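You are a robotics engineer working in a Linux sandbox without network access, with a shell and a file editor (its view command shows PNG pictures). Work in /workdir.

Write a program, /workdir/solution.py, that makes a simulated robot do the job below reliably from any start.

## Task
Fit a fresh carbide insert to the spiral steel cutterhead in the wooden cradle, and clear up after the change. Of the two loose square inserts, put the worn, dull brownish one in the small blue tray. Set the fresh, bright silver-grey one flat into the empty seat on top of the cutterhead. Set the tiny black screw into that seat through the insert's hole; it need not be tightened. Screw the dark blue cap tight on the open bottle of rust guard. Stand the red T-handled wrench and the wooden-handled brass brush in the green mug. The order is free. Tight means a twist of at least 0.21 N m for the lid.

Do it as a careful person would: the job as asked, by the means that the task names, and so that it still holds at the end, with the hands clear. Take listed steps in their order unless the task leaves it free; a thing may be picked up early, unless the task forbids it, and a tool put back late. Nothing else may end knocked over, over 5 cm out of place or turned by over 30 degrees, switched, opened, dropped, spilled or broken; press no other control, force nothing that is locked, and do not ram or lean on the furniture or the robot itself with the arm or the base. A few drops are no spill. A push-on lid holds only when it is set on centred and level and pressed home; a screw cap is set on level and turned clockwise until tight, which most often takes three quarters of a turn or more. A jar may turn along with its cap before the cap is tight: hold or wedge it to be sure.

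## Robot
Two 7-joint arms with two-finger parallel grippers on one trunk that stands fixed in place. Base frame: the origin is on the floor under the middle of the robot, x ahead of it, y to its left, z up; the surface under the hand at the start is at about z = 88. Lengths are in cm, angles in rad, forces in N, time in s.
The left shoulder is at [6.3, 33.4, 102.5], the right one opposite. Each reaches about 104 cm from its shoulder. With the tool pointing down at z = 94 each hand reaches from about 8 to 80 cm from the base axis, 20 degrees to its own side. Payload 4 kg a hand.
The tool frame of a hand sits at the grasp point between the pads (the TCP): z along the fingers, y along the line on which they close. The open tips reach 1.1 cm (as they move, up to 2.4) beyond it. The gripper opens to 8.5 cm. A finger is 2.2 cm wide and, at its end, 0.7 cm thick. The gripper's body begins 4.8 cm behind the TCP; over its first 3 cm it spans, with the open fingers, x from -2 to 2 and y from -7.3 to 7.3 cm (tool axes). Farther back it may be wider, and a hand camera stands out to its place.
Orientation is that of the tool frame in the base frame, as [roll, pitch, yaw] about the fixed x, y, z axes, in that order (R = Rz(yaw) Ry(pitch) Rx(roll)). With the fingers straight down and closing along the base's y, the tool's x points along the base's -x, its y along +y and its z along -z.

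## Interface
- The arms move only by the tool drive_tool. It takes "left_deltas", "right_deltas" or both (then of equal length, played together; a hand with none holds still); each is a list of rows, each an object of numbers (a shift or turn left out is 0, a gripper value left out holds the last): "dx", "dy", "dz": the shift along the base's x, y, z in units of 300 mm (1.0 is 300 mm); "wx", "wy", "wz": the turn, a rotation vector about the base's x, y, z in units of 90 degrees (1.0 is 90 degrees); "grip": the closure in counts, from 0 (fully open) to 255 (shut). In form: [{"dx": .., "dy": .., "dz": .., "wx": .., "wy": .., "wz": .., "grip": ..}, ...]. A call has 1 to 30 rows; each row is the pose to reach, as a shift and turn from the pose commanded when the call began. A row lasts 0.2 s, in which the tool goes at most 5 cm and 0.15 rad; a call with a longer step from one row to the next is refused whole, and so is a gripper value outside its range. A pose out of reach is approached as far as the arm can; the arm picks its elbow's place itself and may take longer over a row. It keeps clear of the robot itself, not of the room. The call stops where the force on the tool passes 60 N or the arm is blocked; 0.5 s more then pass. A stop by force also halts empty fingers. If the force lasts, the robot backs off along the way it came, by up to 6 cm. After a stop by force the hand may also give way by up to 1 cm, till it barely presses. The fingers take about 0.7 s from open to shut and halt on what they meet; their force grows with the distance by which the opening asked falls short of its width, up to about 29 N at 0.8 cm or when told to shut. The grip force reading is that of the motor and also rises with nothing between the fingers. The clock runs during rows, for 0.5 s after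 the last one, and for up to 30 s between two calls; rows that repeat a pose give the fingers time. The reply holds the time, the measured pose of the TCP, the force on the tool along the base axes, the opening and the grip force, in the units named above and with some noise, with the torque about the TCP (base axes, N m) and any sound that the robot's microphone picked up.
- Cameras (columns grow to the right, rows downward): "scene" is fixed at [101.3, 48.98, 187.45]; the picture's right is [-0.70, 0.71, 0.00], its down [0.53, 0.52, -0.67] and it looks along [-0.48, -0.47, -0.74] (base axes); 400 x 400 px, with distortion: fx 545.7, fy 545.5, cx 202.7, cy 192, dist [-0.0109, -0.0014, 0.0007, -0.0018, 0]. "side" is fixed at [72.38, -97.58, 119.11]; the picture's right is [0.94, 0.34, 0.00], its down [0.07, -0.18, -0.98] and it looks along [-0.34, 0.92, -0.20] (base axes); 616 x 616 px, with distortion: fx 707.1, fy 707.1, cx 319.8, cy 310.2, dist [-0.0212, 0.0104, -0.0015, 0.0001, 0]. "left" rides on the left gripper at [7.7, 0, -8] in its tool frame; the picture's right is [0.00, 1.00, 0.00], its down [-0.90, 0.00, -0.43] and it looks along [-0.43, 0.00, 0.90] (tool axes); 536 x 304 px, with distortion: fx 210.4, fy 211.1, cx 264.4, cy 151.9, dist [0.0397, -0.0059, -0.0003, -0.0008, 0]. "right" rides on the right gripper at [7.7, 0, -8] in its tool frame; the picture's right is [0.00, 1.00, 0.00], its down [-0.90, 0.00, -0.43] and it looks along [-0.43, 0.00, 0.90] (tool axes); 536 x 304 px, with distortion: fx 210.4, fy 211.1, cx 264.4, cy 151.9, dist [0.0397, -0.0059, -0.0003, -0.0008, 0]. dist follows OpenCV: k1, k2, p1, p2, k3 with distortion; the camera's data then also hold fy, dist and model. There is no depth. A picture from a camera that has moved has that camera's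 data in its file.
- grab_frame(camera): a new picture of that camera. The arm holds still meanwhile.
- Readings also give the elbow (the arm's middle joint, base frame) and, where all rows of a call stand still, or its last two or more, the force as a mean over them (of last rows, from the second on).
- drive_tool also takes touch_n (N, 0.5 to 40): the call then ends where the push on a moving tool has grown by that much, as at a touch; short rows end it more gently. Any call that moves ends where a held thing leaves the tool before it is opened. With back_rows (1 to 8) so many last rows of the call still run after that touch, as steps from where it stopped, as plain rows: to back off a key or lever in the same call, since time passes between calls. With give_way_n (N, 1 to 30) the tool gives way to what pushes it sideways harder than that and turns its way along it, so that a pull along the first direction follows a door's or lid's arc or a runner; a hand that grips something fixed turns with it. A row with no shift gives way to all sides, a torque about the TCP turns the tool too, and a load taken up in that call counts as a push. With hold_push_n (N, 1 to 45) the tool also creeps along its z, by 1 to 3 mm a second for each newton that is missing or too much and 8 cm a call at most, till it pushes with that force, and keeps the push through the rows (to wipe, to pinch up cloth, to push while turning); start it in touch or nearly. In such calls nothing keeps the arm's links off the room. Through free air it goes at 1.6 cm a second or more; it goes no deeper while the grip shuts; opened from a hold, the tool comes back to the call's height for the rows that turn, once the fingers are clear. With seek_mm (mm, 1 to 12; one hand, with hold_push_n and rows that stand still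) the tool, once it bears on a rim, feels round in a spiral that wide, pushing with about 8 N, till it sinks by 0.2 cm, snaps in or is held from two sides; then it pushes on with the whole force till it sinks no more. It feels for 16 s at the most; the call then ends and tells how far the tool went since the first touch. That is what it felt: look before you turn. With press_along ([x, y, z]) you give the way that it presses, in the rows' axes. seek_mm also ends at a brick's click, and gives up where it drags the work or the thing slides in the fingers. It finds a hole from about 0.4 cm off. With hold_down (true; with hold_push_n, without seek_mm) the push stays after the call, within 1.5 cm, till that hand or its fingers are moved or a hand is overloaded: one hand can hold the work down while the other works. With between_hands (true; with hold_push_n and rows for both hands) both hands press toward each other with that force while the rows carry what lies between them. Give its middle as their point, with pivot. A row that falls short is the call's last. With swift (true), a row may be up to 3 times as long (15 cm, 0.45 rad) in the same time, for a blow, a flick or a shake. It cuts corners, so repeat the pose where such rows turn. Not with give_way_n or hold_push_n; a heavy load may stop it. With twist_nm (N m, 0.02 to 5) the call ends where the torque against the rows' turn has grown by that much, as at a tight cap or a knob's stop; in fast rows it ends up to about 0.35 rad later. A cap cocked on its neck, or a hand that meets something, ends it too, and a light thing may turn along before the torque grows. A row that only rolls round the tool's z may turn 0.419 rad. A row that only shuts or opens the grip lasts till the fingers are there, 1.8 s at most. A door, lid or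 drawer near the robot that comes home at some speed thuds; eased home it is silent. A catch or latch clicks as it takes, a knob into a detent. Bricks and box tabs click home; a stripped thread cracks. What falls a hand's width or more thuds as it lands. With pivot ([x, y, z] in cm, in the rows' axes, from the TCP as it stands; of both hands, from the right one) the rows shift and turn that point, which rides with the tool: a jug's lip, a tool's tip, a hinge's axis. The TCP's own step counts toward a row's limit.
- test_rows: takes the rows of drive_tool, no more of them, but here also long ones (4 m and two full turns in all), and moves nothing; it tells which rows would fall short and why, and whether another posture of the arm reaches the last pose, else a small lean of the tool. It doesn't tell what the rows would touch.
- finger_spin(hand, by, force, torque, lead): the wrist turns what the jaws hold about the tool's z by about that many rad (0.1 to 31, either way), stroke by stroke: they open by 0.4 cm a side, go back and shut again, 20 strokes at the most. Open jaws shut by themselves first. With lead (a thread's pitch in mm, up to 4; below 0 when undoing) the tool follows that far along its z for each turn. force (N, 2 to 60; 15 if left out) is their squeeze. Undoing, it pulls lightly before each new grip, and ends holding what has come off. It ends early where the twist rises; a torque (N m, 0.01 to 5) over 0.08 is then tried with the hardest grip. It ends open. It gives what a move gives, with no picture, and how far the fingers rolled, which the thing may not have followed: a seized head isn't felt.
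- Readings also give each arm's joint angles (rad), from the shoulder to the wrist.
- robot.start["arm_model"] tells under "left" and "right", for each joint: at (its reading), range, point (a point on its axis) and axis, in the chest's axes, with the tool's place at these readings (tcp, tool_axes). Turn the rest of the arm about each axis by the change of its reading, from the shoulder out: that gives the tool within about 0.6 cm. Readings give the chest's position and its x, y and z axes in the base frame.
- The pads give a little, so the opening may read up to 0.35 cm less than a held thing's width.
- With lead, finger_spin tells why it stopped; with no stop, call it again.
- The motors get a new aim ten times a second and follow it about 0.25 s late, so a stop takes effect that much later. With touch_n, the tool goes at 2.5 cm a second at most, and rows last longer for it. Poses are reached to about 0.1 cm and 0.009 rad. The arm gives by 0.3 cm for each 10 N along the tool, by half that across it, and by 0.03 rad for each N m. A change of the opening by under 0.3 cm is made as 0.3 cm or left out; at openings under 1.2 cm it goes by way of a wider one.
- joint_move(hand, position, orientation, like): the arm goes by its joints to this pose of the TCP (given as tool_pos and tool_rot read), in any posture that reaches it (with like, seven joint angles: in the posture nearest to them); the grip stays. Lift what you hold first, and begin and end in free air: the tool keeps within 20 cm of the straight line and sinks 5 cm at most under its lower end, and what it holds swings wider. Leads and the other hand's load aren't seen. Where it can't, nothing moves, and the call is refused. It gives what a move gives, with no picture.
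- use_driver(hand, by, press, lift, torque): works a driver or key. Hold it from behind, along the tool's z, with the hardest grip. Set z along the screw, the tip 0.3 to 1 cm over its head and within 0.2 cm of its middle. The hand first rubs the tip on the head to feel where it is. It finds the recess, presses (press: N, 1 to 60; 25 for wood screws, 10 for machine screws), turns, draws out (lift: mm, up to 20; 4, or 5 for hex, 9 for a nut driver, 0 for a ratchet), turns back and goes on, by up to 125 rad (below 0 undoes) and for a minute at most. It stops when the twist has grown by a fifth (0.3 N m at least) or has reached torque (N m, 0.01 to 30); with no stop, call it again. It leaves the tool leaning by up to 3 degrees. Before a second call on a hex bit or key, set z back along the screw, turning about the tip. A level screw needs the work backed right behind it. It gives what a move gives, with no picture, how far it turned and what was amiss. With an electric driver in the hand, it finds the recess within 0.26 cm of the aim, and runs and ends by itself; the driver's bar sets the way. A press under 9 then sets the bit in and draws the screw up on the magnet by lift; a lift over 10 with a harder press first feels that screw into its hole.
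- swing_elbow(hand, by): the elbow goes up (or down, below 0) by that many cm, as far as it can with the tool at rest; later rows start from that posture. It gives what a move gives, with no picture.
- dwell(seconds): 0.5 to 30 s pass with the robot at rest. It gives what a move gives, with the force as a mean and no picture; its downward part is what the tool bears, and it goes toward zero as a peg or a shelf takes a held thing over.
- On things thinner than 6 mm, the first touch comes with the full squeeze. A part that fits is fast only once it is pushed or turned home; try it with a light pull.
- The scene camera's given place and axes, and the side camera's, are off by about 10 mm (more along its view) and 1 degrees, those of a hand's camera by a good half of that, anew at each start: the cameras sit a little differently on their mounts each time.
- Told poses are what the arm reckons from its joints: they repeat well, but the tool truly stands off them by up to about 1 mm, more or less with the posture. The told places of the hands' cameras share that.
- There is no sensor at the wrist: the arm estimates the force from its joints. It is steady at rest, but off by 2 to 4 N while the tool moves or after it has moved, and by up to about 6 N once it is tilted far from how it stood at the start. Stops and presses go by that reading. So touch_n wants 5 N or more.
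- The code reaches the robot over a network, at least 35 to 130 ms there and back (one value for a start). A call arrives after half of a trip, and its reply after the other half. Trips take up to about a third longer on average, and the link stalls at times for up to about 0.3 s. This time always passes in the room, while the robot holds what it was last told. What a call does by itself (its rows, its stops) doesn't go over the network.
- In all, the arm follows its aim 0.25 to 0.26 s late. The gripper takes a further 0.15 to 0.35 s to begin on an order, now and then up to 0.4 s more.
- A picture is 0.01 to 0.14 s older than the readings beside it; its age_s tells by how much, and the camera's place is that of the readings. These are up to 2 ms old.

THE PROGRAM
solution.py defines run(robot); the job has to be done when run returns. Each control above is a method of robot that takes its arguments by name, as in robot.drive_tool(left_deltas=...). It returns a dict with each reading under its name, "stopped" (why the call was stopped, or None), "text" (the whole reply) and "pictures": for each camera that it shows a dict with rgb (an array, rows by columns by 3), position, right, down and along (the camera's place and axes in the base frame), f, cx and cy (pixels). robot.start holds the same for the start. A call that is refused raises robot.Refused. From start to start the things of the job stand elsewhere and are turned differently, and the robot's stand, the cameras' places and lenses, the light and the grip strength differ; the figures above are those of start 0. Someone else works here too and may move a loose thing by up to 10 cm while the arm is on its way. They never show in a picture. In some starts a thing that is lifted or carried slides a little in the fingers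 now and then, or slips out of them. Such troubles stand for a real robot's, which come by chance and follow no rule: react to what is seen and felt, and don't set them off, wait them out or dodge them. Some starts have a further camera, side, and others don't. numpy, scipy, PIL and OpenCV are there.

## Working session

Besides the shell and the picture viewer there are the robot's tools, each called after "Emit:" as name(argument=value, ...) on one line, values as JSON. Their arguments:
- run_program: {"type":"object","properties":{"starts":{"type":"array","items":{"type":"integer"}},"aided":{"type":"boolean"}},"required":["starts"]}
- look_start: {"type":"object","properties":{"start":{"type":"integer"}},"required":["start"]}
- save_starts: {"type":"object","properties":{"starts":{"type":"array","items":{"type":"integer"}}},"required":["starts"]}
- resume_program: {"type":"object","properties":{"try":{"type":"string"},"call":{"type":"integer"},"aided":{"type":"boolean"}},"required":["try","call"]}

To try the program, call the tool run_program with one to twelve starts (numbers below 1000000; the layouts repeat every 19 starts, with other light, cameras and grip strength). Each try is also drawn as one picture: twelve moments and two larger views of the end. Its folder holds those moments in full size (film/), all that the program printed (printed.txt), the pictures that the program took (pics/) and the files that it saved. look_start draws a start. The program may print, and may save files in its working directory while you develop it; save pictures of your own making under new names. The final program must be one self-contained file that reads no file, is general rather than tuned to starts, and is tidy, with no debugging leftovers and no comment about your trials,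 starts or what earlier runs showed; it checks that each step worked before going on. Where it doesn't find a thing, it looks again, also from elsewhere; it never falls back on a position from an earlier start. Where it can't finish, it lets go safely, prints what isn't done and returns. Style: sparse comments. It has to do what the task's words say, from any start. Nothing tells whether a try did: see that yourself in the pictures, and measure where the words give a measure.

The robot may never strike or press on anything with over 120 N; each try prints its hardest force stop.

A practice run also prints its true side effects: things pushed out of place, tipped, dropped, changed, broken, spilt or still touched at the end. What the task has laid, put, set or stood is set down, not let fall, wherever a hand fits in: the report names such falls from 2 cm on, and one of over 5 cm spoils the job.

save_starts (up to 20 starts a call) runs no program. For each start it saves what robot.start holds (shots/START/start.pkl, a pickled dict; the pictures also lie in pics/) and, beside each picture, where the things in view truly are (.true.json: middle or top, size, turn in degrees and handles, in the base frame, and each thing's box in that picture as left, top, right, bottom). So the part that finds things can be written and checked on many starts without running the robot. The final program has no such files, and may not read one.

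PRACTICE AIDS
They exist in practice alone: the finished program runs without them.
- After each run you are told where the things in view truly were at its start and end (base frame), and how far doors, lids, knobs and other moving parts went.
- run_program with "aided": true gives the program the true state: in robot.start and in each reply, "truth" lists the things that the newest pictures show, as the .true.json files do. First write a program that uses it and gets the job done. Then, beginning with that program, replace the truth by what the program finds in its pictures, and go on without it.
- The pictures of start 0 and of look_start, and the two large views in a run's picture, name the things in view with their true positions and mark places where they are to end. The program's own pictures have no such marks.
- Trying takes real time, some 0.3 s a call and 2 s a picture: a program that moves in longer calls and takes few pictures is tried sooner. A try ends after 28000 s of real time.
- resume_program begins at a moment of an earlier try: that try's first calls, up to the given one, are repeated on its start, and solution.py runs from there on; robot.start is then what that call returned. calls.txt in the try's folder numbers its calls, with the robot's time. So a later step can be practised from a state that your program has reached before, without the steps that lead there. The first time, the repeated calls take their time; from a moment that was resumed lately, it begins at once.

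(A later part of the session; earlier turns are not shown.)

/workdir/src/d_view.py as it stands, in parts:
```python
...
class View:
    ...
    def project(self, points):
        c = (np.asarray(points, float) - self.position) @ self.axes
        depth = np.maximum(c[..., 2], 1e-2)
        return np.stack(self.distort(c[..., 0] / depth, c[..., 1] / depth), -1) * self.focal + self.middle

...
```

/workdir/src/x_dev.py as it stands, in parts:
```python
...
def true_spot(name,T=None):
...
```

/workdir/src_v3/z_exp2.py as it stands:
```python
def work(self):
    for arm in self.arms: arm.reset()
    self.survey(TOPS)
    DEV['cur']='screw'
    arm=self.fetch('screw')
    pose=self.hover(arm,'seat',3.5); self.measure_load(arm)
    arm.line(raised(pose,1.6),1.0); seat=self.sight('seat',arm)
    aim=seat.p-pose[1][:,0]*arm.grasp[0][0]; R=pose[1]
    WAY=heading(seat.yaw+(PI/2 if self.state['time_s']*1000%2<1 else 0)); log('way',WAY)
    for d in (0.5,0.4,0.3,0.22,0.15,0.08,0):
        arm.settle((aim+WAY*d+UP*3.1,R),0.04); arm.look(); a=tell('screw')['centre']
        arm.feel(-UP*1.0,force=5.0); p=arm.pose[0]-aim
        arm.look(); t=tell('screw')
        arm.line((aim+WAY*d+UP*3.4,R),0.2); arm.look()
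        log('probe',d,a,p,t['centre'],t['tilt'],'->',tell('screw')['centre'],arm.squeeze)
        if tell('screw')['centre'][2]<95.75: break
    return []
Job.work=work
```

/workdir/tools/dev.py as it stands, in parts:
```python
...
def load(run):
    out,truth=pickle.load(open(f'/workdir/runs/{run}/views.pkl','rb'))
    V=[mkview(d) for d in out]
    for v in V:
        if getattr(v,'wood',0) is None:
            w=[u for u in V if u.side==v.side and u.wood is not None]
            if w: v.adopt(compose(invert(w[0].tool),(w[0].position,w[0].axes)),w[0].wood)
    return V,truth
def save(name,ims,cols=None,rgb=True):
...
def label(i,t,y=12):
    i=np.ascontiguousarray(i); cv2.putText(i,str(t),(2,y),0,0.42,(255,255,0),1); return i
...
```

```bash
cd /workdir; cat src/x_dev.py src/z_exp2.py src/z_exp3.py src/z_p.py; cat tools/dev.py tools/lg.sh; ls runs | tail -8
```

```text
# ---- dev overlay: logging and picture collection
import pickle,time,traceback
LOG=open('log.txt','w')
def log(*a):
    print(*[np.round(x,2) if isinstance(x,(float,np.ndarray)) else x for x in a],file=LOG,flush=True)
DEV=dict(n=0,truth={},views=[],tag='start',cell=None)
TN={'worn':'worn carbide insert','fresh':'carbide insert','screw':'insert screw','tray':'insert tray','seat':'top insert seat_top','cap':'lid','bottle':'rust guard bottle','mug':'mug','wrench':'star wrench','brush':'brass brush'}
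def note_truth(r):
    new={}
    for t in r.get('truth') or []:
        k=t['name']+('_top' if 'top' in t else '')
        if t['name'] in ('bench dog','bench chisel'): k+='%d,%d'%(round(t['centre'][0]/3),round(t['centre'][1]/3))
        new[k]=t
        o=DEV['truth'].get(k)
        if o and 'centre' in t and norm(np.subtract(o['centre'],t['centre']))>0.25 and (DEV['cell'] is None or TN.get(DEV.get('cur'))!=k):
            log('   !! moved',k,o['centre'],'->',t['centre'],'yaw',o['yaw'],t['yaw'],'tilt',t['tilt'])
    DEV['truth'].update(new); return new
_call=Cell.call
def call(self,name,**a):
    DEV['cell']=self
    try: r=_call(self,name,**a)
    except Trouble as e:
        log('   REFUSED',name,e); raise
    DEV['n']+=1
    DEV['new']=note_truth(r)
    if name=='finger_spin' and not DEV.get('keys'): DEV['keys']=1; log('   keys',[k for k in r if not k.startswith(('left','right'))])
    if 'time_s' in r:
        odd=[l[:200] for l in r['text'].split('\n') if l.strip() and (not l.startswith(('left','right','chest','time_s')) or 'reach' in l)]
        odd=[o.replace("; the commanded pose now lies on the row's line, as far along as the tool got",'').replace('the force on the tool changed by as much as was asked','touch') for o in odd]
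        if odd and name!='grab_frame': log('   #',DEV['n'],name,r['time_s'],odd)
    return r
Cell.call=call
_look=Arm.look
def look(self):
    v=_look(self)
    import inspect
    fr=[f.function for f in inspect.stack()[1:7] if f.function not in('g','<listcomp>','glance')]
    d={k:x for k,x in v.__dict__.items() if k not in('paints','free')}
    d['rgb']=cv2.imencode('.png',v.rgb)[1].tobytes()
    d.update(side=self.side,tag=fr[0]+' '+str(DEV.get('what')),calls=fr,truth=dict(DEV['truth']),seen=list(DEV['new']),n=DEV['n'],held=self.held.name if self.held else None,cur=DEV.get('cur'),grasp=self.grasp,spots={k:tuple(x) for k,x in self.cell.spots.items()},index=len(DEV['views']))
    DEV['views'].append(d)
    return v
Arm.look=look
def st(a,tag):
    log(' ',tag,a.side,'#%d'%DEV['n'],'t',a.cell.state['time_s'],a.pose[0],'F',a.read('ft_force'),'open',a.opening,a.squeeze)
def tell(name):
    t=DEV['truth'].get(TN[name],{}); return {k:t[k] for k in ('centre','yaw','tilt','foot_top_z') if k in t}
def wrap_log(cls,fn,after=None):
    f=getattr(cls,fn)
    def g(self,*a,**k):
        t=time.process_time()
        try: r=f(self,*a,**k)
        except Trouble as e:
            log('  TROUBLE in',fn,e); raise
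        if after: after(self,r,a,time.process_time()-t)
        return r
    setattr(cls,fn,g)
def step_log(fn,nm=None):
    f=getattr(Job,fn)
    def g(self,*a):
        DEV['cur']=nm or a[0]; log('== step',DEV['cur'],'#%d'%DEV['n'],'t',self.state['time_s'])
        r=f(self,*a); log('   result',DEV['cur'],tell(DEV['cur'])); return r
    setattr(Job,fn,g)
step_log('close_bottle','cap');step_log('discard_worn','worn');step_log('seat_insert','fresh');step_log('seat_screw','screw');step_log('stand')
def split_attitude(R):
    axis = np.cross(-UP, R[:, 2])
    swing = unit(axis) * math.atan2(norm(axis), -R[2, 2])
    return swing, bearing((turn(-swing) @ R)[:, 0])
def desc(pose):
    s,y=split_attitude(pose[1]); return f'{np.round(pose[0],1)} yaw {math.degrees(y):.0f} lean {math.degrees(norm(s)):.0f}'
wrap_log(Job,'approach',lambda s,r,a,t:log('  plan',r.name,r.arm.side,float(r.score),r.direct,desc(r.pose),'cpu',t))
wrap_log(Job,'take',lambda s,r,a,t:st(r,'took'))
wrap_log(Job,'relay_spot',lambda s,r,a,t:log('  relay',r.p,math.degrees(r.yaw),'cpu',t))
wrap_log(Job,'steady_bottle',lambda s,r,a,t:(log('  hold',desc(r)),st(a[0],'holding')))
wrap_log(Job,'squeeze_lightly',lambda s,r,a,t:st(a[0],'squeezed'))
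wrap_log(Arm,'feel',lambda s,r,a,t:st(s,f'feel {r}'))
wrap_log(Arm,'reset',lambda s,r,a,t:log('  reset',s.side,s.read('joint angles')))
_grip=Arm.grip
def grip(self,width,rows=1,**k):
    _grip(self,width,rows,**k)
    if rows==4 and (width<1.7 and DEV.get('cur')!='screw' or width<1.2): log('    squeeze',width,self.opening,self.squeeze,self.pose[0][2])
Arm.grip=grip
_route=Arm.route
def route(self,q,start,goal,*a):
    r=_route(self,q,start,goal,*a)
    if r[0]<0: log('  route merit',self.side,float(r[0]),desc(start),'->',desc(goal))
    return r
Arm.route=route
def true_spot(name,T=None):
    T=T or DEV['truth']
    t=T.get(TN[name])
    if name=='mug' and t is None:
        t=T['mug_top']; return Spot(at_height(t['top'],BENCH+MUG_TALL),math.radians(t['yaw']))
    if t is None: return None
    c=np.array(t.get('centre',t.get('top')),float); y=math.radians(t['yaw'])
    if name in('worn','fresh'): return Spot(at_height(c,BENCH+INSERT_THICK) if c[2]<88.2 else c+UP*0.12,y)
    if name=='seat': return Spot(at_height(c+[0.04,0,0],BENCH+SEAT_HIGH),y+PI/2)
    if name=='mug':
        return Spot(at_height(c-heading(y)*1.87,BENCH+MUG_TALL),y)
    if name=='wrench': return Spot(at_height(c+heading(y+PI/2)*6,BENCH+0.97),y-PI/2)
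    if name=='brush': return Spot(at_height(c+heading(y)*10-heading(y+PI/2)*0.75,BENCH+0.9),y+PI,0,0,PI)
    return Spot(at_height(c,t['foot_top_z'][1]),y)
def err(name,spot):
    try: t=true_spot(name)
    except Exception: t=None
    if spot is None: return 'NONE'+(' true %s'%tell(name) if t else '')
    if name in RODS and t:
        tr=DEV['truth'][TN[name]]; d=moved(np.array([6,0,-0.05] if name=='wrench' else [10,0.75,0]),frame_of(spot))-tr['centre']
        return f"score {spot.score:.2f} at {np.round(spot.p,1)} ypr {np.degrees(spot[1:2]+spot[3:]).round()} err {np.round(d,2)} {math.degrees(wrap(spot.yaw-t.yaw,PI)):.0f} tilt {tr['tilt']} z {tr['foot_top_z']}"+(' BIG' if norm(d)>0.5 else '')
    e=f'score {spot.score:.2f} at {np.round(spot.p[:2],1)} yaw {math.degrees(spot.yaw):.0f}'
    if t: e+=f' err {np.round((spot.p-t.p)[:2],2)} {math.degrees(wrap(spot.yaw-t.yaw,SYMMETRY[name])):.0f}'+(' BIG' if apart(spot.p,t.p)>0.45 else '')
    return e
def tagged(fn,pick):
    f=getattr(Cell,fn)
    def g(self,*a,**k):
        DEV['what']=pick(a); return f(self,*a,**k)
    setattr(Cell,fn,g)
wrap_log(Cell,'inspect_screw',lambda s,r,a,t:log('  inspect',r.p,'score',r.score,'pitch',r.pitch,'yaw',math.degrees(r.yaw),tell('screw'),'cpu',t))
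for fn in ('sight','find','confirm','confirm_standing'): tagged(fn,lambda a:a[0])
tagged('measure_load',lambda a:a[0].held.name)
wrap_log(Cell,'sight',lambda s,r,a,t:log('  sight',a[0],'v%d'%(len(DEV['views'])-1),err(a[0],r)))
wrap_log(Cell,'locate',lambda s,r,a,t:log('  locate',a[0],len(a[1]),err(a[0],r),'cpu',t))
wrap_log(Cell,'confirm'); wrap_log(Cell,'confirm_standing'); wrap_log(Cell,'find')
_snap=snap
def snap(*a):
    r=_snap(*a); DEV['snap']=r; return r
def load_log(s,r,a,t):
    arm=a[0]; n=arm.held.name; tr=DEV['truth'].get(TN[n]); e=''
    if tr and TN[n] in DEV['new']:
        c=arm.pose[1].T@(np.array(tr['centre'])-arm.pose[0]); m=arm.grasp[0]+arm.grasp[1]@({'wrench':[6,0,0],'brush':[10,0.75,0]}.get(n,[0,0,-TOPS[n]/2]))
        e=f"err {np.round(m-c,2)} tilt {tr['tilt']}"
    log('  load',n,'v%d'%(len(DEV['views'])-1),'share',float(r),arm.grasp[0],'pitch',math.degrees(math.asin(arm.grasp[1][2,0])),e,'open',arm.opening,arm.squeeze)
wrap_log(Cell,'measure_load',load_log)
_confirm=Cell.confirm
def confirm(self,name,arm,spot,within):
    try: return _confirm(self,name,arm,spot,within)
    finally: log('  confirm',name,'v%d'%(len(DEV['views'])-1),'share',DEV['snap'][1],'off',(DEV['snap'][0][0]-spot.p)[:2],*(['seat off',(DEV['snap'][0][0]-self.spots['seat'].p)[:2],tell(name)] if name in('fresh','screw') else []))
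Cell.confirm=confirm
_standing=standing
def standing(*a):
    r=_standing(*a); log('  standing',a[0],float(r[1]),'foot',r[0][0]-a[2].p,'lean',math.degrees(math.acos(r[0][1][2,0]))); return r
wrap_log(Arm,'calibrate',lambda s,r,a,t:log('  calibrated',s.side,DEV['snap'][1],'wood',s.wood))
_run=run
def run(robot):
    note_truth(robot.start)
    try: _run(robot)
    except Exception:
        log(traceback.format_exc()); print(traceback.format_exc()[-600:])
    finally:
        log('end #',DEV['n'],'t',DEV['cell'].state['time_s'],'cpu',time.process_time(),'views',len(DEV['views']))
        pickle.dump((DEV['views'],DEV['truth']),open('views.pkl','wb'))
def work(self):
    for arm in self.arms: arm.reset()
    self.survey(TOPS)
    self.attempt('fresh',self.seat_insert)
    for pitch in TOPPLE:
        DEV['cur']='screw'
        arm=self.take('screw'); s=arm.held.spot
        p=arm.pose
        arm.line(raised(p,1.0),1.0)
        R=turn(arm.pose[1][:,1]*pitch)@arm.pose[1]
        arm.line((at_height(p[0],p[0][2]+0.5),R),1.0)
        arm.grip(2.0,3); self.lose('screw',compose(arm.pose,arm.grasp)); arm.held=None
        arm.line(raised(arm.pose,4),1.0); arm.look(); log('dropped',tell('screw'))
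    self.attempt('screw',self.seat_screw)
    for arm in self.arms: arm.park()
    return []
Job.work=work
def run(robot):
    robot.start['arm_model']=MODEL
    robot.start['pictures']={s:robot.grab_frame(camera=s)['pictures'][s] for s in('left','right')}
    job=Job(robot); arm=job.arms[0]; R=arm.pose[1]; DEV['cell']=job
    seat=np.array([47.92,16.95,95.23]); F=heading(math.radians(-18))
    def say(tag):
        arm.look(); t=tell('fresh'); d=arm.pose[0]-seat
        print(tag,np.round([d@F,d@heading(math.radians(72)),d[2]],2),t['centre'],t['yaw'],t['tilt'],t['foot_top_z'],arm.opening,arm.squeeze,arm.read('ft_force'))
    arm.settle((seat+F*0.28+UP*3.1,R),0.05); arm.feel(-UP*1.2,force=5.0); say('down')
    DEV['cur']='x'
    arm.grip(1.9,3); say('open')
    arm.line(raised(arm.pose,0.8),0.5); arm.grip(0.3,3); say('shut')
    arm.settle((seat+F*0.55+UP*3.0,R),0.08); print(arm.feel(-UP*1.0,force=5.0)); say('low')
    p=arm.pose[0]
    print(arm.play(sweep((p,R),(p-F*0.55,R),0.1)+[(p-F*0.55,R)],hold_push_n=5)); say('slid')
    arm.line(raised(arm.pose,2),0.7); arm.grip(1.9,1); say('end')
    pickle.dump((DEV['views'],DEV['truth']),open('views.pkl','wb'))
TOPPLE=(-0.6,)
import sys,pickle,glob,os,time
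import numpy as np,cv2
np.set_printoptions(precision=3,suppress=True,linewidth=220)
for f in sorted(glob.glob('/workdir/src/[a-w]_*.py')):
    exec(compile(open(f).read(),f,'exec'))
def mkview(d):
    v=View.__new__(View); v.__dict__.update(d)
    if isinstance(v.rgb,bytes): v.rgb=cv2.imdecode(np.frombuffer(v.rgb,np.uint8),1)
    return v
def load(run):
    out,truth=pickle.load(open(f'/workdir/runs/{run}/views.pkl','rb'))
    V=[mkview(d) for d in out]
    for v in V:
        if getattr(v,'wood',0) is None:
            w=[u for u in V if u.side==v.side and u.wood is not None]
            if w: v.adopt(compose(invert(w[0].tool),(w[0].position,w[0].axes)),w[0].wood)
    return V,truth
def save(name,ims,cols=None,rgb=True):
    if not isinstance(ims,list): ims=[ims]
    ims=[np.dstack([i]*3) if i.ndim==2 else i for i in ims]
    ims=[np.clip(i,0,255).astype(np.uint8) for i in ims]
    cols=cols or len(ims)
    H=max(i.shape[0] for i in ims);W=max(i.shape[1] for i in ims)
    ims=[cv2.copyMakeBorder(i,0,H-i.shape[0],0,W-i.shape[1],0) for i in ims]
    while len(ims)%cols: ims.append(np.zeros_like(ims[0]))
    o=np.vstack([np.hstack(ims[i:i+cols]) for i in range(0,len(ims),cols)])
    cv2.imwrite(f'/workdir/view/{name}.png',o[:,:,::-1] if rgb else o)
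def zoom(i,s): return cv2.resize(i,None,fx=s,fy=s,interpolation=cv2.INTER_CUBIC)
def label(i,t,y=12):
    i=np.ascontiguousarray(i); cv2.putText(i,str(t),(2,y),0,0.42,(255,255,0),1); return i
RUNS=['018_start0']+[f'019_start{i}' for i in range(1,7)]+[f'020_start{i}' for i in (5,6,7,8,9,17)]+[f'022_start{i}' for i in (10,11,12)]+[f'025_start{i}' for i in (13,14,15,16,18,23,24,29)]
from scipy.optimize import least_squares
TN={'worn':'worn carbide insert','fresh':'carbide insert','screw':'insert screw','tray':'insert tray','seat':'top insert seat_top','cap':'lid','bottle':'rust guard bottle','mug':'mug','wrench':'star wrench','brush':'brass brush'}
_src=open('/workdir/src/y_truth.py').read(); exec(_src[:_src.index('def digest')])
def wood_of(V):
    px=np.vstack([v.shades()[:190:3,150:390:3].reshape(-1,3) for v in V])
    return np.median(px[px[:,0]>np.median(px[:,0])-0.15],0)
def loadc(run):
    M=pickle.load(open('/workdir/tools/mounts.pkl','rb')); V,T=load(run)
    W={s:wood_of([v for v in V[:12] if v.side==s]) for s in ('left','right')}
    last={}
    for v in V:
        v.adopt(M[run,v.side] if (run,v.side) in M else compose(invert(v.tool),(v.position,v.axes)),W[v.side])
        if not hasattr(v,'screens'): v.screens=hand_screens(v.opening,v.tool)
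    return V,T
def crop(v,p,half=1.6,n=96,img=None):
    a=np.linspace(-half,half,n);X,Y=np.meshgrid(a,a,indexing='ij')
    uv=v.project(np.dstack([p[0]-X,p[1]-Y,0*X+p[2]])).astype(np.float32)
    return cv2.remap(v.rgb if img is None else img,uv[...,0],uv[...,1],cv2.INTER_CUBIC)
def inview(v,p,m=8):
    u=v.project(p); return m<u[0]<536-m and m<u[1]<304-m
#!/bin/bash
# lg.sh RUN : short logs
for d in /workdir/runs/$1*; do echo "## $(basename $d)"; grep -E "${2:-TROUBLE|moved|REFUSED|route merit|Error|finger_spin|relay|NONE|BIG|reach|^end|passed|blocked|load (wrench|brush)}" $d/log.txt | sed "s/'centre': //; s/'foot_top_z'/z/; s/'//g; s/stopped: the twist at the wrist rose to the torque asked for/tight/" | cut -c1-${3:-150}; done
037_start42
038_start20
038_start26
039_start42
040_start42
041_start20
041_start26
041_start27
```

```bash
cd /workdir; cat src/d_view.py
```

```text
def ramp(values, low, high):
    return np.clip((values - low) / (high - low), 0, 1)


def sample(image, pixels):
    pixels = np.clip(pixels, -50, 2000).astype(np.float32)
    return cv2.remap(image, pixels[..., 0], pixels[..., 1], cv2.INTER_LINEAR)


def disc(radius, z=0.0):
    return heading(around(28)) * radius + UP * z


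def drum(radius, low, high):
    return np.vstack([disc(radius, low), disc(radius, high)])


def brick(xs, ys, zs, corner=0.0):
    inner = np.array(list(product((xs[0] + corner, xs[1] - corner), (ys[0] + corner, ys[1] - corner), zs)))
    return (inner[:, None] + heading(around(12 if corner else 1)) * corner).reshape(-1, 3)


def shells(balls):
    spikes = np.array([unit(spike) for spike in product((-1, 0, 1), repeat=3)])
    return [ball[:3] + spikes * (1.1 * ball[3] + 0.05) for ball in balls]


def hand_screens(width, pose):
    """Convex bodies that cover the gripper closely."""
    h, tip = width / 2, fingertip(width)
    links = hand_balls(width)[:FINGER_BALLS:4]
    bodies = [brick((-1.15, 1.15), (h - 0.04, h + 0.75), (tip - 3.9, tip - 0.1)),
              brick((-0.9, 0.9), (h + 0.6, h + 1.4), (tip - 3.9, tip - 0.9)),
              np.vstack(shells(links[3:7])), np.vstack(shells(links[5:] + [0.2, 0, 0, 0.1]))]
    return [moved(body * [1, side, 1], pose) for body in bodies for side in (1, -1)]


class View:
    """A hand camera's picture with the camera's pose and what the robot itself hides in it."""

    def __init__(self, picture, arm):
        self.rgb = np.ascontiguousarray(picture["rgb"])
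        self.focal = np.array([picture["f"], picture.get("fy", picture["f"])], float)
        self.middle = np.array([picture["cx"], picture["cy"]], float)
        self.dist = np.array(picture.get("dist", np.zeros(5)), float)
        self.tool, self.opening = arm.pose, arm.opening
        self.screens = hand_screens(arm.opening, arm.pose) + shells(arm.other.body(laden=False))
        self.adopt(arm.mount, arm.wood)

    def adopt(self, mount, wood):
        (self.position, self.axes), self.wood = compose(self.tool, mount), wood

    def without(self, bodies):
        """The same view with these convex bodies screened off too."""
        view = copy(self)
        view.paints, view.screens = self.paints, self.screens + bodies
        vars(view).pop("free", None)
        return view

    def shades(self):
        """Light, warmth (red over blue) and greenness, on a log scale."""
        mix = np.array([[1 / 3, 1, -0.5], [1 / 3, 0, 1], [1 / 3, -1, -0.5]], np.float32)
        return np.log(cv2.GaussianBlur(self.rgb.astype(np.float32), (0, 0), 0.6) + 8) @ mix

    @cached_property
    def paints(self):
        """How much each pixel is of each colour, judged against the bench's wood."""
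        light, warm, green = (self.shades() - self.wood).transpose(2, 0, 1)
        woody = ramp(np.abs(warm), 0.17, 0.09) * ramp(np.abs(green), 0.055, 0.03)
        light = light - np.median(np.r_[light[(woody > 0.8) & (light > -0.7)], np.zeros(500, np.float32)])
        edgy = ramp(np.hypot(*np.gradient(light)) + 2 * np.hypot(*np.gradient(warm)), 0.03, 0.1)
        return {
            "dark": -light, "light": light, "tone": np.dstack([-light, -warm]), "edgy": edgy,
            "wood": woody * ramp(light, -0.55, -0.35) * ramp(cv2.GaussianBlur(edgy, (0, 0), 1.0), 0.6, 0.3),
            "black": ramp(light, -0.35, -0.9) * ramp(warm, 0.2, 0.05),
            "soot": ramp(-light - 2 * warm, 0.35, 1.3),
            "navy": ramp(green, -0.055, -0.1) * ramp(warm, -0.1, -0.3) * ramp(light, -0.15, -0.4),
            "blue": ramp(warm, -0.45, -0.75) * ramp(green, -0.11, -0.06),
            "green": ramp(green, 0.12, 0.4) * ramp(warm, 0.25, 0.1),
            "red": ramp(green, -0.1, -0.35) * ramp(warm, -0.15, 0.1),
            "tan": ramp(warm, 0.08, 0.3) * ramp(green, -0.1, -0.01),
            "brass": ramp(warm, 0.08, 0.3) * ramp(green, 0.04, 0.11),
            "steel": ramp(warm, -0.1, -0.22) * ramp(warm, -0.5, -0.4) * ramp(np.abs(green + 0.03), 0.09, 0.05)}

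    @cached_property
    def free(self):
        mask = np.ones(self.rgb.shape[:2], np.float32)
        for corners in self.screens:
            rays = corners - self.position
            if (rays @ self.axes[:, 2] > 0.1 * np.linalg.norm(rays, axis=1)).all():
                cv2.fillConvexPoly(mask, cv2.convexHull(np.round(self.project(corners)).astype(np.int32)), 0)
        return mask

    def distort(self, x, y):
        k1, k2, p1, p2, k3 = self.dist
        r2 = np.minimum(x * x + y * y, 3.0)
        gain = 1 + r2 * (k1 + r2 * (k2 + r2 * k3))
        return (x * gain + 2 * p1 * x * y + p2 * (r2 + 2 * x * x),
                y * gain + 2 * p2 * x * y + p1 * (r2 + 2 * y * y))

    def project(self, points):
        c = (np.asarray(points, float) - self.position) @ self.axes
        depth = np.maximum(c[..., 2], 1e-2)
        return np.stack(self.distort(c[..., 0] / depth, c[..., 1] / depth), -1) * self.focal + self.middle

    def outline(self, corners):
        """Points round a convex body as seen from here, or along a single edge, and their outward normals."""
        pixels = self.project(corners)
        ring = [0, 1]
        if len(corners) > 2:
            ring = cv2.convexHull(np.clip(pixels, -3000, 3000).astype(np.float32), returnPoints=False)[:, 0]
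            ring = np.r_[ring, ring[0]]
        way = np.r_[0, np.cumsum(np.linalg.norm(np.diff(pixels[ring], axis=0), axis=1))]
        count = int(np.clip(way[-1] / 2, 5, 200))
        at = (np.arange(count) + 0.5) * way[-1] / count
        points, ahead = (np.stack([np.interp(at + more, way, axis) for axis in corners[ring].T], -1) for more in (0, 0.2))
        along = self.project(ahead) - self.project(points)
        return points, along[:, ::-1] * [1, -1] / np.maximum(np.linalg.norm(along, axis=1, keepdims=True), 1e-9)

    def edges(self, paint, pixels, normals, reach):
        """How far along each normal the paint falls off most steeply, and by how much; nan where it is hidden."""
        steps = np.arange(-reach - 2, reach + 2.1, 0.25)
        across = pixels[:, None] + normals[:, None] * steps[:, None]
        fall = -8 * gaussian_filter1d(sample(self.paints[paint], across), 2.5, axis=1, order=1)
        if fall.ndim > 2:
            fall = np.linalg.norm(fall * [1, 2], axis=2)
        seen = sample(self.free, across) > 0.99
        usable = (seen[:, :-16] & seen[:, 8:-8] & seen[:, 16:]) * fall[:, 8:-8]
        peak = (usable * (1 - 0.4 * (steps[8:-8] / reach) ** 2)).argmax(1)
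        rows = np.arange(len(peak))
        before, top, after = (fall[rows, peak + k] for k in (7, 8, 9))
        offsets = steps[peak + 8] + np.clip((before - after) / np.minimum(before - 2 * top + after, -1e-6), -2, 2) / 8
        return offsets, np.where(seen[:, len(steps) // 2], usable[rows, peak], np.nan)


def snap(views, parts, frame, slack, reaches):
    """Move a frame within slack (three shifts, three turns) till its parts' outlines lie on the edges seen.

    Returns the frame and the share of the outline in sight that found its edge.
    """
    slack, gone, share = np.array(slack, float), np.zeros(6), 0.0
    for reach in reaches:
        found = []
        for view, (paint, corners) in product(views, parts):
            points, normals = view.outline(moved(corners, frame))
            pixels = view.project(points)
            moves = [axis for axis in frame[1].T] + [np.cross(axis, points - frame[0]) for axis in frame[1].T]
            rates = [((view.project(points + 1e-3 * move) - pixels) * normals).sum(1) * 1e3 for move in moves]
            found.append(np.c_[(*rates, *view.edges(paint, pixels, normals, reach))])
        found = np.vstack(found)
        found = found[np.isfinite(found[:, 7])]
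        if len(found) < 8:
            return frame, 0.0
        rates, offsets, trust = found[:, :6] * slack, found[:, 6], ramp(found[:, 7], 0.04, 0.25)
        step = np.zeros(6)
        for scale in (1.0, 0.5, 0.3, 0.2, 0.2, 0.2):
            weighted = rates.T * trust / (1 + ((offsets - rates @ step) / (scale * (reach + 1))) ** 2)
            step = np.linalg.solve(weighted @ rates + 4 * np.eye(6), weighted @ offsets - 4 * gone)
        gone += step
        frame = compose(frame, (step[:3] * slack[:3], turn(step[3:] * slack[3:])))
        share = float(np.mean((found[:, 7] > 0.08) & (np.abs(offsets - rates @ step) < 1.5)))
    return frame, share


def finger_edges(width):
    """Edges of the fingertips in the tool frame, their dark side to the right: those against the bench come first."""
    h, tip = width / 2, fingertip(width) + 0.035
    edges = np.array([[(-1.1, h, tip - 3.3), (-1.1, h, tip - 0.9)], [(-0.4, h, tip), (0.4, h, tip)],
                      [(1.015, h + 0.15, tip - 0.22), (1.015, h + 0.6, tip - 0.22)],
                      [(1.1, h + 0.13, tip - 0.8), (1.1, h + 0.13, tip - 3.5)],
                      [(1.1, h + 0.64, tip - 3.5), (1.1, h + 0.64, tip - 1.5)]])
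    return [each for edge in edges for each in (edge, edge[::-1] * [1, -1, 1])]
```

```bash
cd /workdir; sed -n '/dropped/,$p' runs/041_start27/log.txt | cut -c1-190 | head -30; echo; sed -n '/step fresh/,$p' runs/041_start26/log.txt | cut -c1-190 | tail -42
```

```text
dropped {'centre': [36.9, -11.2, 88.3], 'yaw': 46.0, 'tilt': 70, 'foot_top_z': [87.6, 89.1]}
== step screw #87 t 163.6
  reset left [-0.24  0.21 -0.05  0.99  0.01  1.94 -0.01]
  locate screw 2 score 0.66 at [ 37.  -11.2] yaw 0 err [ 0.12 -0.04] -0 cpu 0.36
  inspect [ 37.06 -11.48  88.47] score 0.88 pitch 1.23 yaw 300.0 {'centre': [36.9, -11.2, 88.3], 'yaw': 46.0, 'tilt': 70, 'foot_top_z': [87.6, 89.1]} cpu 1.14
  sight screw v30 score 0.91 at [ 37.1 -11.6] yaw 300 err [ 0.2  -0.36] 0
  sight screw v31 score 0.92 at [ 37.1 -11.6] yaw 300 err [ 0.24 -0.4 ] 0 BIG
  plan screw right 0.13 False [ 37.3 -11.8  90.5] yaw -60 lean 23 cpu 1.23
   # 105 drive_tool 200.0 ['stopped in row 5 (right hand): touch']
  feel True right #105 t 200.0 [ 37.32 -11.87  90.66] F [1.4 0.5 2.2] open 1.87 0.1
    squeeze 0.9 1.01 0.1 90.67
    squeeze 0.88 0.97 4.5 90.67
  squeezed right #109 t 206.8 [ 37.32 -11.77  90.67] F [0.8 0.7 1.4] open 0.97 4.5
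  load screw v32 share 0.92 [0.44 0.02 2.2 ] pitch 47.56 err [-0.09  0.    0.04] tilt 69 open 0.97 4.8
  took right #111 t 208.8 [ 37.57 -12.4   93.33] F [-0.4 -0.2 -0.8] open 0.97 4.8
  TROUBLE in relay_spot no place to hand the screw on
   # 114 drive_tool 217.2 ['stopped in row 10 (right hand): touch']
  feel True right #114 t 217.2 [ 37.42 -11.98  90.68] F [ 1.8 -0.9  2.8] open 0.97 4.0
== step screw #116 t 220.6
  inspect [ 37.14 -11.68  88.47] score 0.88 pitch 1.23 yaw 300.0 {'centre': [37.0, -11.4, 88.3], 'yaw': 47.0, 'tilt': 70, 'foot_top_z': [87.6, 89.1]} cpu 0.5
  sight screw v35 score 0.91 at [ 37.2 -11.7] yaw 300 err [ 0.18 -0.32] 0
  sight screw v36 score 0.92 at [ 37.3 -11.8] yaw 300 err [ 0.26 -0.36] 0
  plan screw right 0.13 False [ 37.4 -12.   90.5] yaw -60 lean 23 cpu 0.59
   # 127 drive_tool 235.6 ['stopped in row 6 (right hand): touch']
  feel True right #127 t 235.6 [ 37.37 -12.04  90.64] F [0.7 0.5 1.5] open 1.91 0.1
    squeeze 0.9 0.97 3.1 90.66
  squeezed right #129 t 238.7 [ 37.38 -12.04  90.66] F [0.6 1.  0.4] open 0.97 3.1
  load screw v37 share 0.91 [0.44 0.02 2.19] pitch 47.56 err [-0.06  0.05 -0.02] tilt 70 open 0.97 2.8
  took right #131 t 240.8 [ 37.66 -12.48  93.36] F [ 0.1 -0.3  0.6] open 0.97 2.8
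  TROUBLE in relay_spot no place to hand the screw on

  inspect [31.4  16.06 88.77] score 0.87 pitch 0.0 yaw 0.0 {'centre': [31.4, 16.0, 88.4], 'yaw': -62.0, 'tilt': 0, 'foot_top_z': [88.0, 88.8]} cpu 1.13
  locate screw 1 NONE true {'centre': [31.4, 16.0, 88.4], 'yaw': -62.0, 'tilt': 0, 'foot_top_z': [88.0, 88.8]} cpu 0.21
  sight screw v28 NONE true {'centre': [31.4, 16.0, 88.4], 'yaw': -62.0, 'tilt': 0, 'foot_top_z': [88.0, 88.8]}
  locate screw 2 score 1.00 at [31.4 16.1] yaw 0 err [0.04 0.05] 0 cpu 0.38
  inspect [31.48 16.05 88.77] score 0.89 pitch 0.0 yaw 0.0 {'centre': [31.4, 16.0, 88.4], 'yaw': -62.0, 'tilt': 0, 'foot_top_z': [88.0, 88.8]} cpu 1.05
  locate screw 1 NONE true {'centre': [31.4, 16.0, 88.4], 'yaw': -62.0, 'tilt': 0, 'foot_top_z': [88.0, 88.8]} cpu 0.2
  sight screw v33 NONE true {'centre': [31.4, 16.0, 88.4], 'yaw': -62.0, 'tilt': 0, 'foot_top_z': [88.0, 88.8]}
  locate screw 2 score 1.00 at [31.5 16.1] yaw 0 err [0.06 0.06] 0 cpu 0.39
  inspect [31.46 16.06 88.77] score 0.88 pitch 0.0 yaw 0.0 {'centre': [31.4, 16.0, 88.4], 'yaw': -62.0, 'tilt': 0, 'foot_top_z': [88.0, 88.8]} cpu 1.06
  locate screw 1 NONE true {'centre': [31.4, 16.0, 88.4], 'yaw': -62.0, 'tilt': 0, 'foot_top_z': [88.0, 88.8]} cpu 0.21
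  sight screw v38 NONE true {'centre': [31.4, 16.0, 88.4], 'yaw': -62.0, 'tilt': 0, 'foot_top_z': [88.0, 88.8]}
  locate screw 2 score 1.00 at [31.5 16.1] yaw 0 err [0.09 0.06] 0 cpu 0.44
  inspect [31.45 16.06 88.77] score 0.88 pitch 0.0 yaw 0.0 {'centre': [31.4, 16.0, 88.4], 'yaw': -62.0, 'tilt': 0, 'foot_top_z': [88.0, 88.8]} cpu 1.17
  locate screw 1 NONE true {'centre': [31.4, 16.0, 88.4], 'yaw': -62.0, 'tilt': 0, 'foot_top_z': [88.0, 88.8]} cpu 0.22
  sight screw v43 NONE true {'centre': [31.4, 16.0, 88.4], 'yaw': -62.0, 'tilt': 0, 'foot_top_z': [88.0, 88.8]}
  locate screw 2 score 1.00 at [31.5 16.1] yaw 0 err [0.07 0.06] 0 cpu 0.44
  inspect [31.47 16.06 88.77] score 0.89 pitch 0.0 yaw 0.0 {'centre': [31.4, 16.0, 88.4], 'yaw': -62.0, 'tilt': 0, 'foot_top_z': [88.0, 88.8]} cpu 1.18
  locate screw 1 NONE true {'centre': [31.4, 16.0, 88.4], 'yaw': -62.0, 'tilt': 0, 'foot_top_z': [88.0, 88.8]} cpu 0.21
  sight screw v48 NONE true {'centre': [31.4, 16.0, 88.4], 'yaw': -62.0, 'tilt': 0, 'foot_top_z': [88.0, 88.8]}
  TROUBLE in approach no way to get at the screw
  TROUBLE in take no way to get at the screw
Traceback (most recent call last):
  File "solution.py", line 1827, in run
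    try: _run(robot)
         ~~~~^^^^^^^
  File "solution.py", line 1680, in run
    left = Job(robot).work()
  File "solution.py", line 1840, in work
    arm=self.take('screw'); s=arm.held.spot
  File "solution.py", line 1733, in g
    try: r=f(self,*a,**k)
           ~^^^^^^^^^^^^^
  File "solution.py", line 1370, in take
    plan = self.approach(name)
  File "solution.py", line 1733, in g
    try: r=f(self,*a,**k)
           ~^^^^^^^^^^^^^
  File "solution.py", line 1356, in approach
    raise Trouble(f"no way to get at the {name}")
<run_path>.Trouble: no way to get at the screw

end # 141 t 242.7 cpu 36.21 views 49
```

```bash
cd /workdir; sed -n '/step fresh/,$p' runs/041_start26/log.txt | cut -c1-190 | head -45 | tail -24; cd tools; cat > t23.py <<'E'
from dev import *
V,T=load('041_start26')
ims=[]
for i in (21,22,23,24,25,26,27,28,33):
    v=V[i]; s=true_spot('screw',v.truth)
    im=v.rgb.copy(); im[v.free<0.5]=im[v.free<0.5]*0.5+[100,0,0]
    u=v.project(s.p).astype(int); cv2.circle(im,tuple(u),14,(255,255,0),1)
    ims.append(label(im,f'{i} {v.tag} {v.side}'))
save('a',ims,3)
E
python t23.py
```

```text
  inspect [27.31 20.   88.47] score 0.73 pitch 1.23 yaw 22.5 {'centre': [27.4, 20.0, 88.4], 'yaw': -58.0, 'tilt': 0, 'foot_top_z': [88.0, 88.8]} cpu 0.56
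  sight screw v22 score 0.80 at [27.3 20. ] yaw 22 err [-0.09  0.04] 0
  locate screw 1 NONE true {'centre': [31.4, 16.0, 88.4], 'yaw': -62.0, 'tilt': 0, 'foot_top_z': [88.0, 88.8]} cpu 0.25
  sight screw v23 NONE true {'centre': [31.4, 16.0, 88.4], 'yaw': -62.0, 'tilt': 0, 'foot_top_z': [88.0, 88.8]}
  locate screw 2 score 1.00 at [31.4 16.1] yaw 0 err [0.04 0.14] 0 cpu 0.42
  inspect [31.4  16.06 88.77] score 0.87 pitch 0.0 yaw 0.0 {'centre': [31.4, 16.0, 88.4], 'yaw': -62.0, 'tilt': 0, 'foot_top_z': [88.0, 88.8]} cpu 1.13
  locate screw 1 NONE true {'centre': [31.4, 16.0, 88.4], 'yaw': -62.0, 'tilt': 0, 'foot_top_z': [88.0, 88.8]} cpu 0.21
  sight screw v28 NONE true {'centre': [31.4, 16.0, 88.4], 'yaw': -62.0, 'tilt': 0, 'foot_top_z': [88.0, 88.8]}
  locate screw 2 score 1.00 at [31.4 16.1] yaw 0 err [0.04 0.05] 0 cpu 0.38
  inspect [31.48 16.05 88.77] score 0.89 pitch 0.0 yaw 0.0 {'centre': [31.4, 16.0, 88.4], 'yaw': -62.0, 'tilt': 0, 'foot_top_z': [88.0, 88.8]} cpu 1.05
  locate screw 1 NONE true {'centre': [31.4, 16.0, 88.4], 'yaw': -62.0, 'tilt': 0, 'foot_top_z': [88.0, 88.8]} cpu 0.2
  sight screw v33 NONE true {'centre': [31.4, 16.0, 88.4], 'yaw': -62.0, 'tilt': 0, 'foot_top_z': [88.0, 88.8]}
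  locate screw 2 score 1.00 at [31.5 16.1] yaw 0 err [0.06 0.06] 0 cpu 0.39
  inspect [31.46 16.06 88.77] score 0.88 pitch 0.0 yaw 0.0 {'centre': [31.4, 16.0, 88.4], 'yaw': -62.0, 'tilt': 0, 'foot_top_z': [88.0, 88.8]} cpu 1.06
  locate screw 1 NONE true {'centre': [31.4, 16.0, 88.4], 'yaw': -62.0, 'tilt': 0, 'foot_top_z': [88.0, 88.8]} cpu 0.21
  sight screw v38 NONE true {'centre': [31.4, 16.0, 88.4], 'yaw': -62.0, 'tilt': 0, 'foot_top_z': [88.0, 88.8]}
  locate screw 2 score 1.00 at [31.5 16.1] yaw 0 err [0.09 0.06] 0 cpu 0.44
  inspect [31.45 16.06 88.77] score 0.88 pitch 0.0 yaw 0.0 {'centre': [31.4, 16.0, 88.4], 'yaw': -62.0, 'tilt': 0, 'foot_top_z': [88.0, 88.8]} cpu 1.17
  locate screw 1 NONE true {'centre': [31.4, 16.0, 88.4], 'yaw': -62.0, 'tilt': 0, 'foot_top_z': [88.0, 88.8]} cpu 0.22
  sight screw v43 NONE true {'centre': [31.4, 16.0, 88.4], 'yaw': -62.0, 'tilt': 0, 'foot_top_z': [88.0, 88.8]}
  locate screw 2 score 1.00 at [31.5 16.1] yaw 0 err [0.07 0.06] 0 cpu 0.44
  inspect [31.47 16.06 88.77] score 0.89 pitch 0.0 yaw 0.0 {'centre': [31.4, 16.0, 88.4], 'yaw': -62.0, 'tilt': 0, 'foot_top_z': [88.0, 88.8]} cpu 1.18
  locate screw 1 NONE true {'centre': [31.4, 16.0, 88.4], 'yaw': -62.0, 'tilt': 0, 'foot_top_z': [88.0, 88.8]} cpu 0.21
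  sight screw v48 NONE true {'centre': [31.4, 16.0, 88.4], 'yaw': -62.0, 'tilt': 0, 'foot_top_z': [88.0, 88.8]}
```

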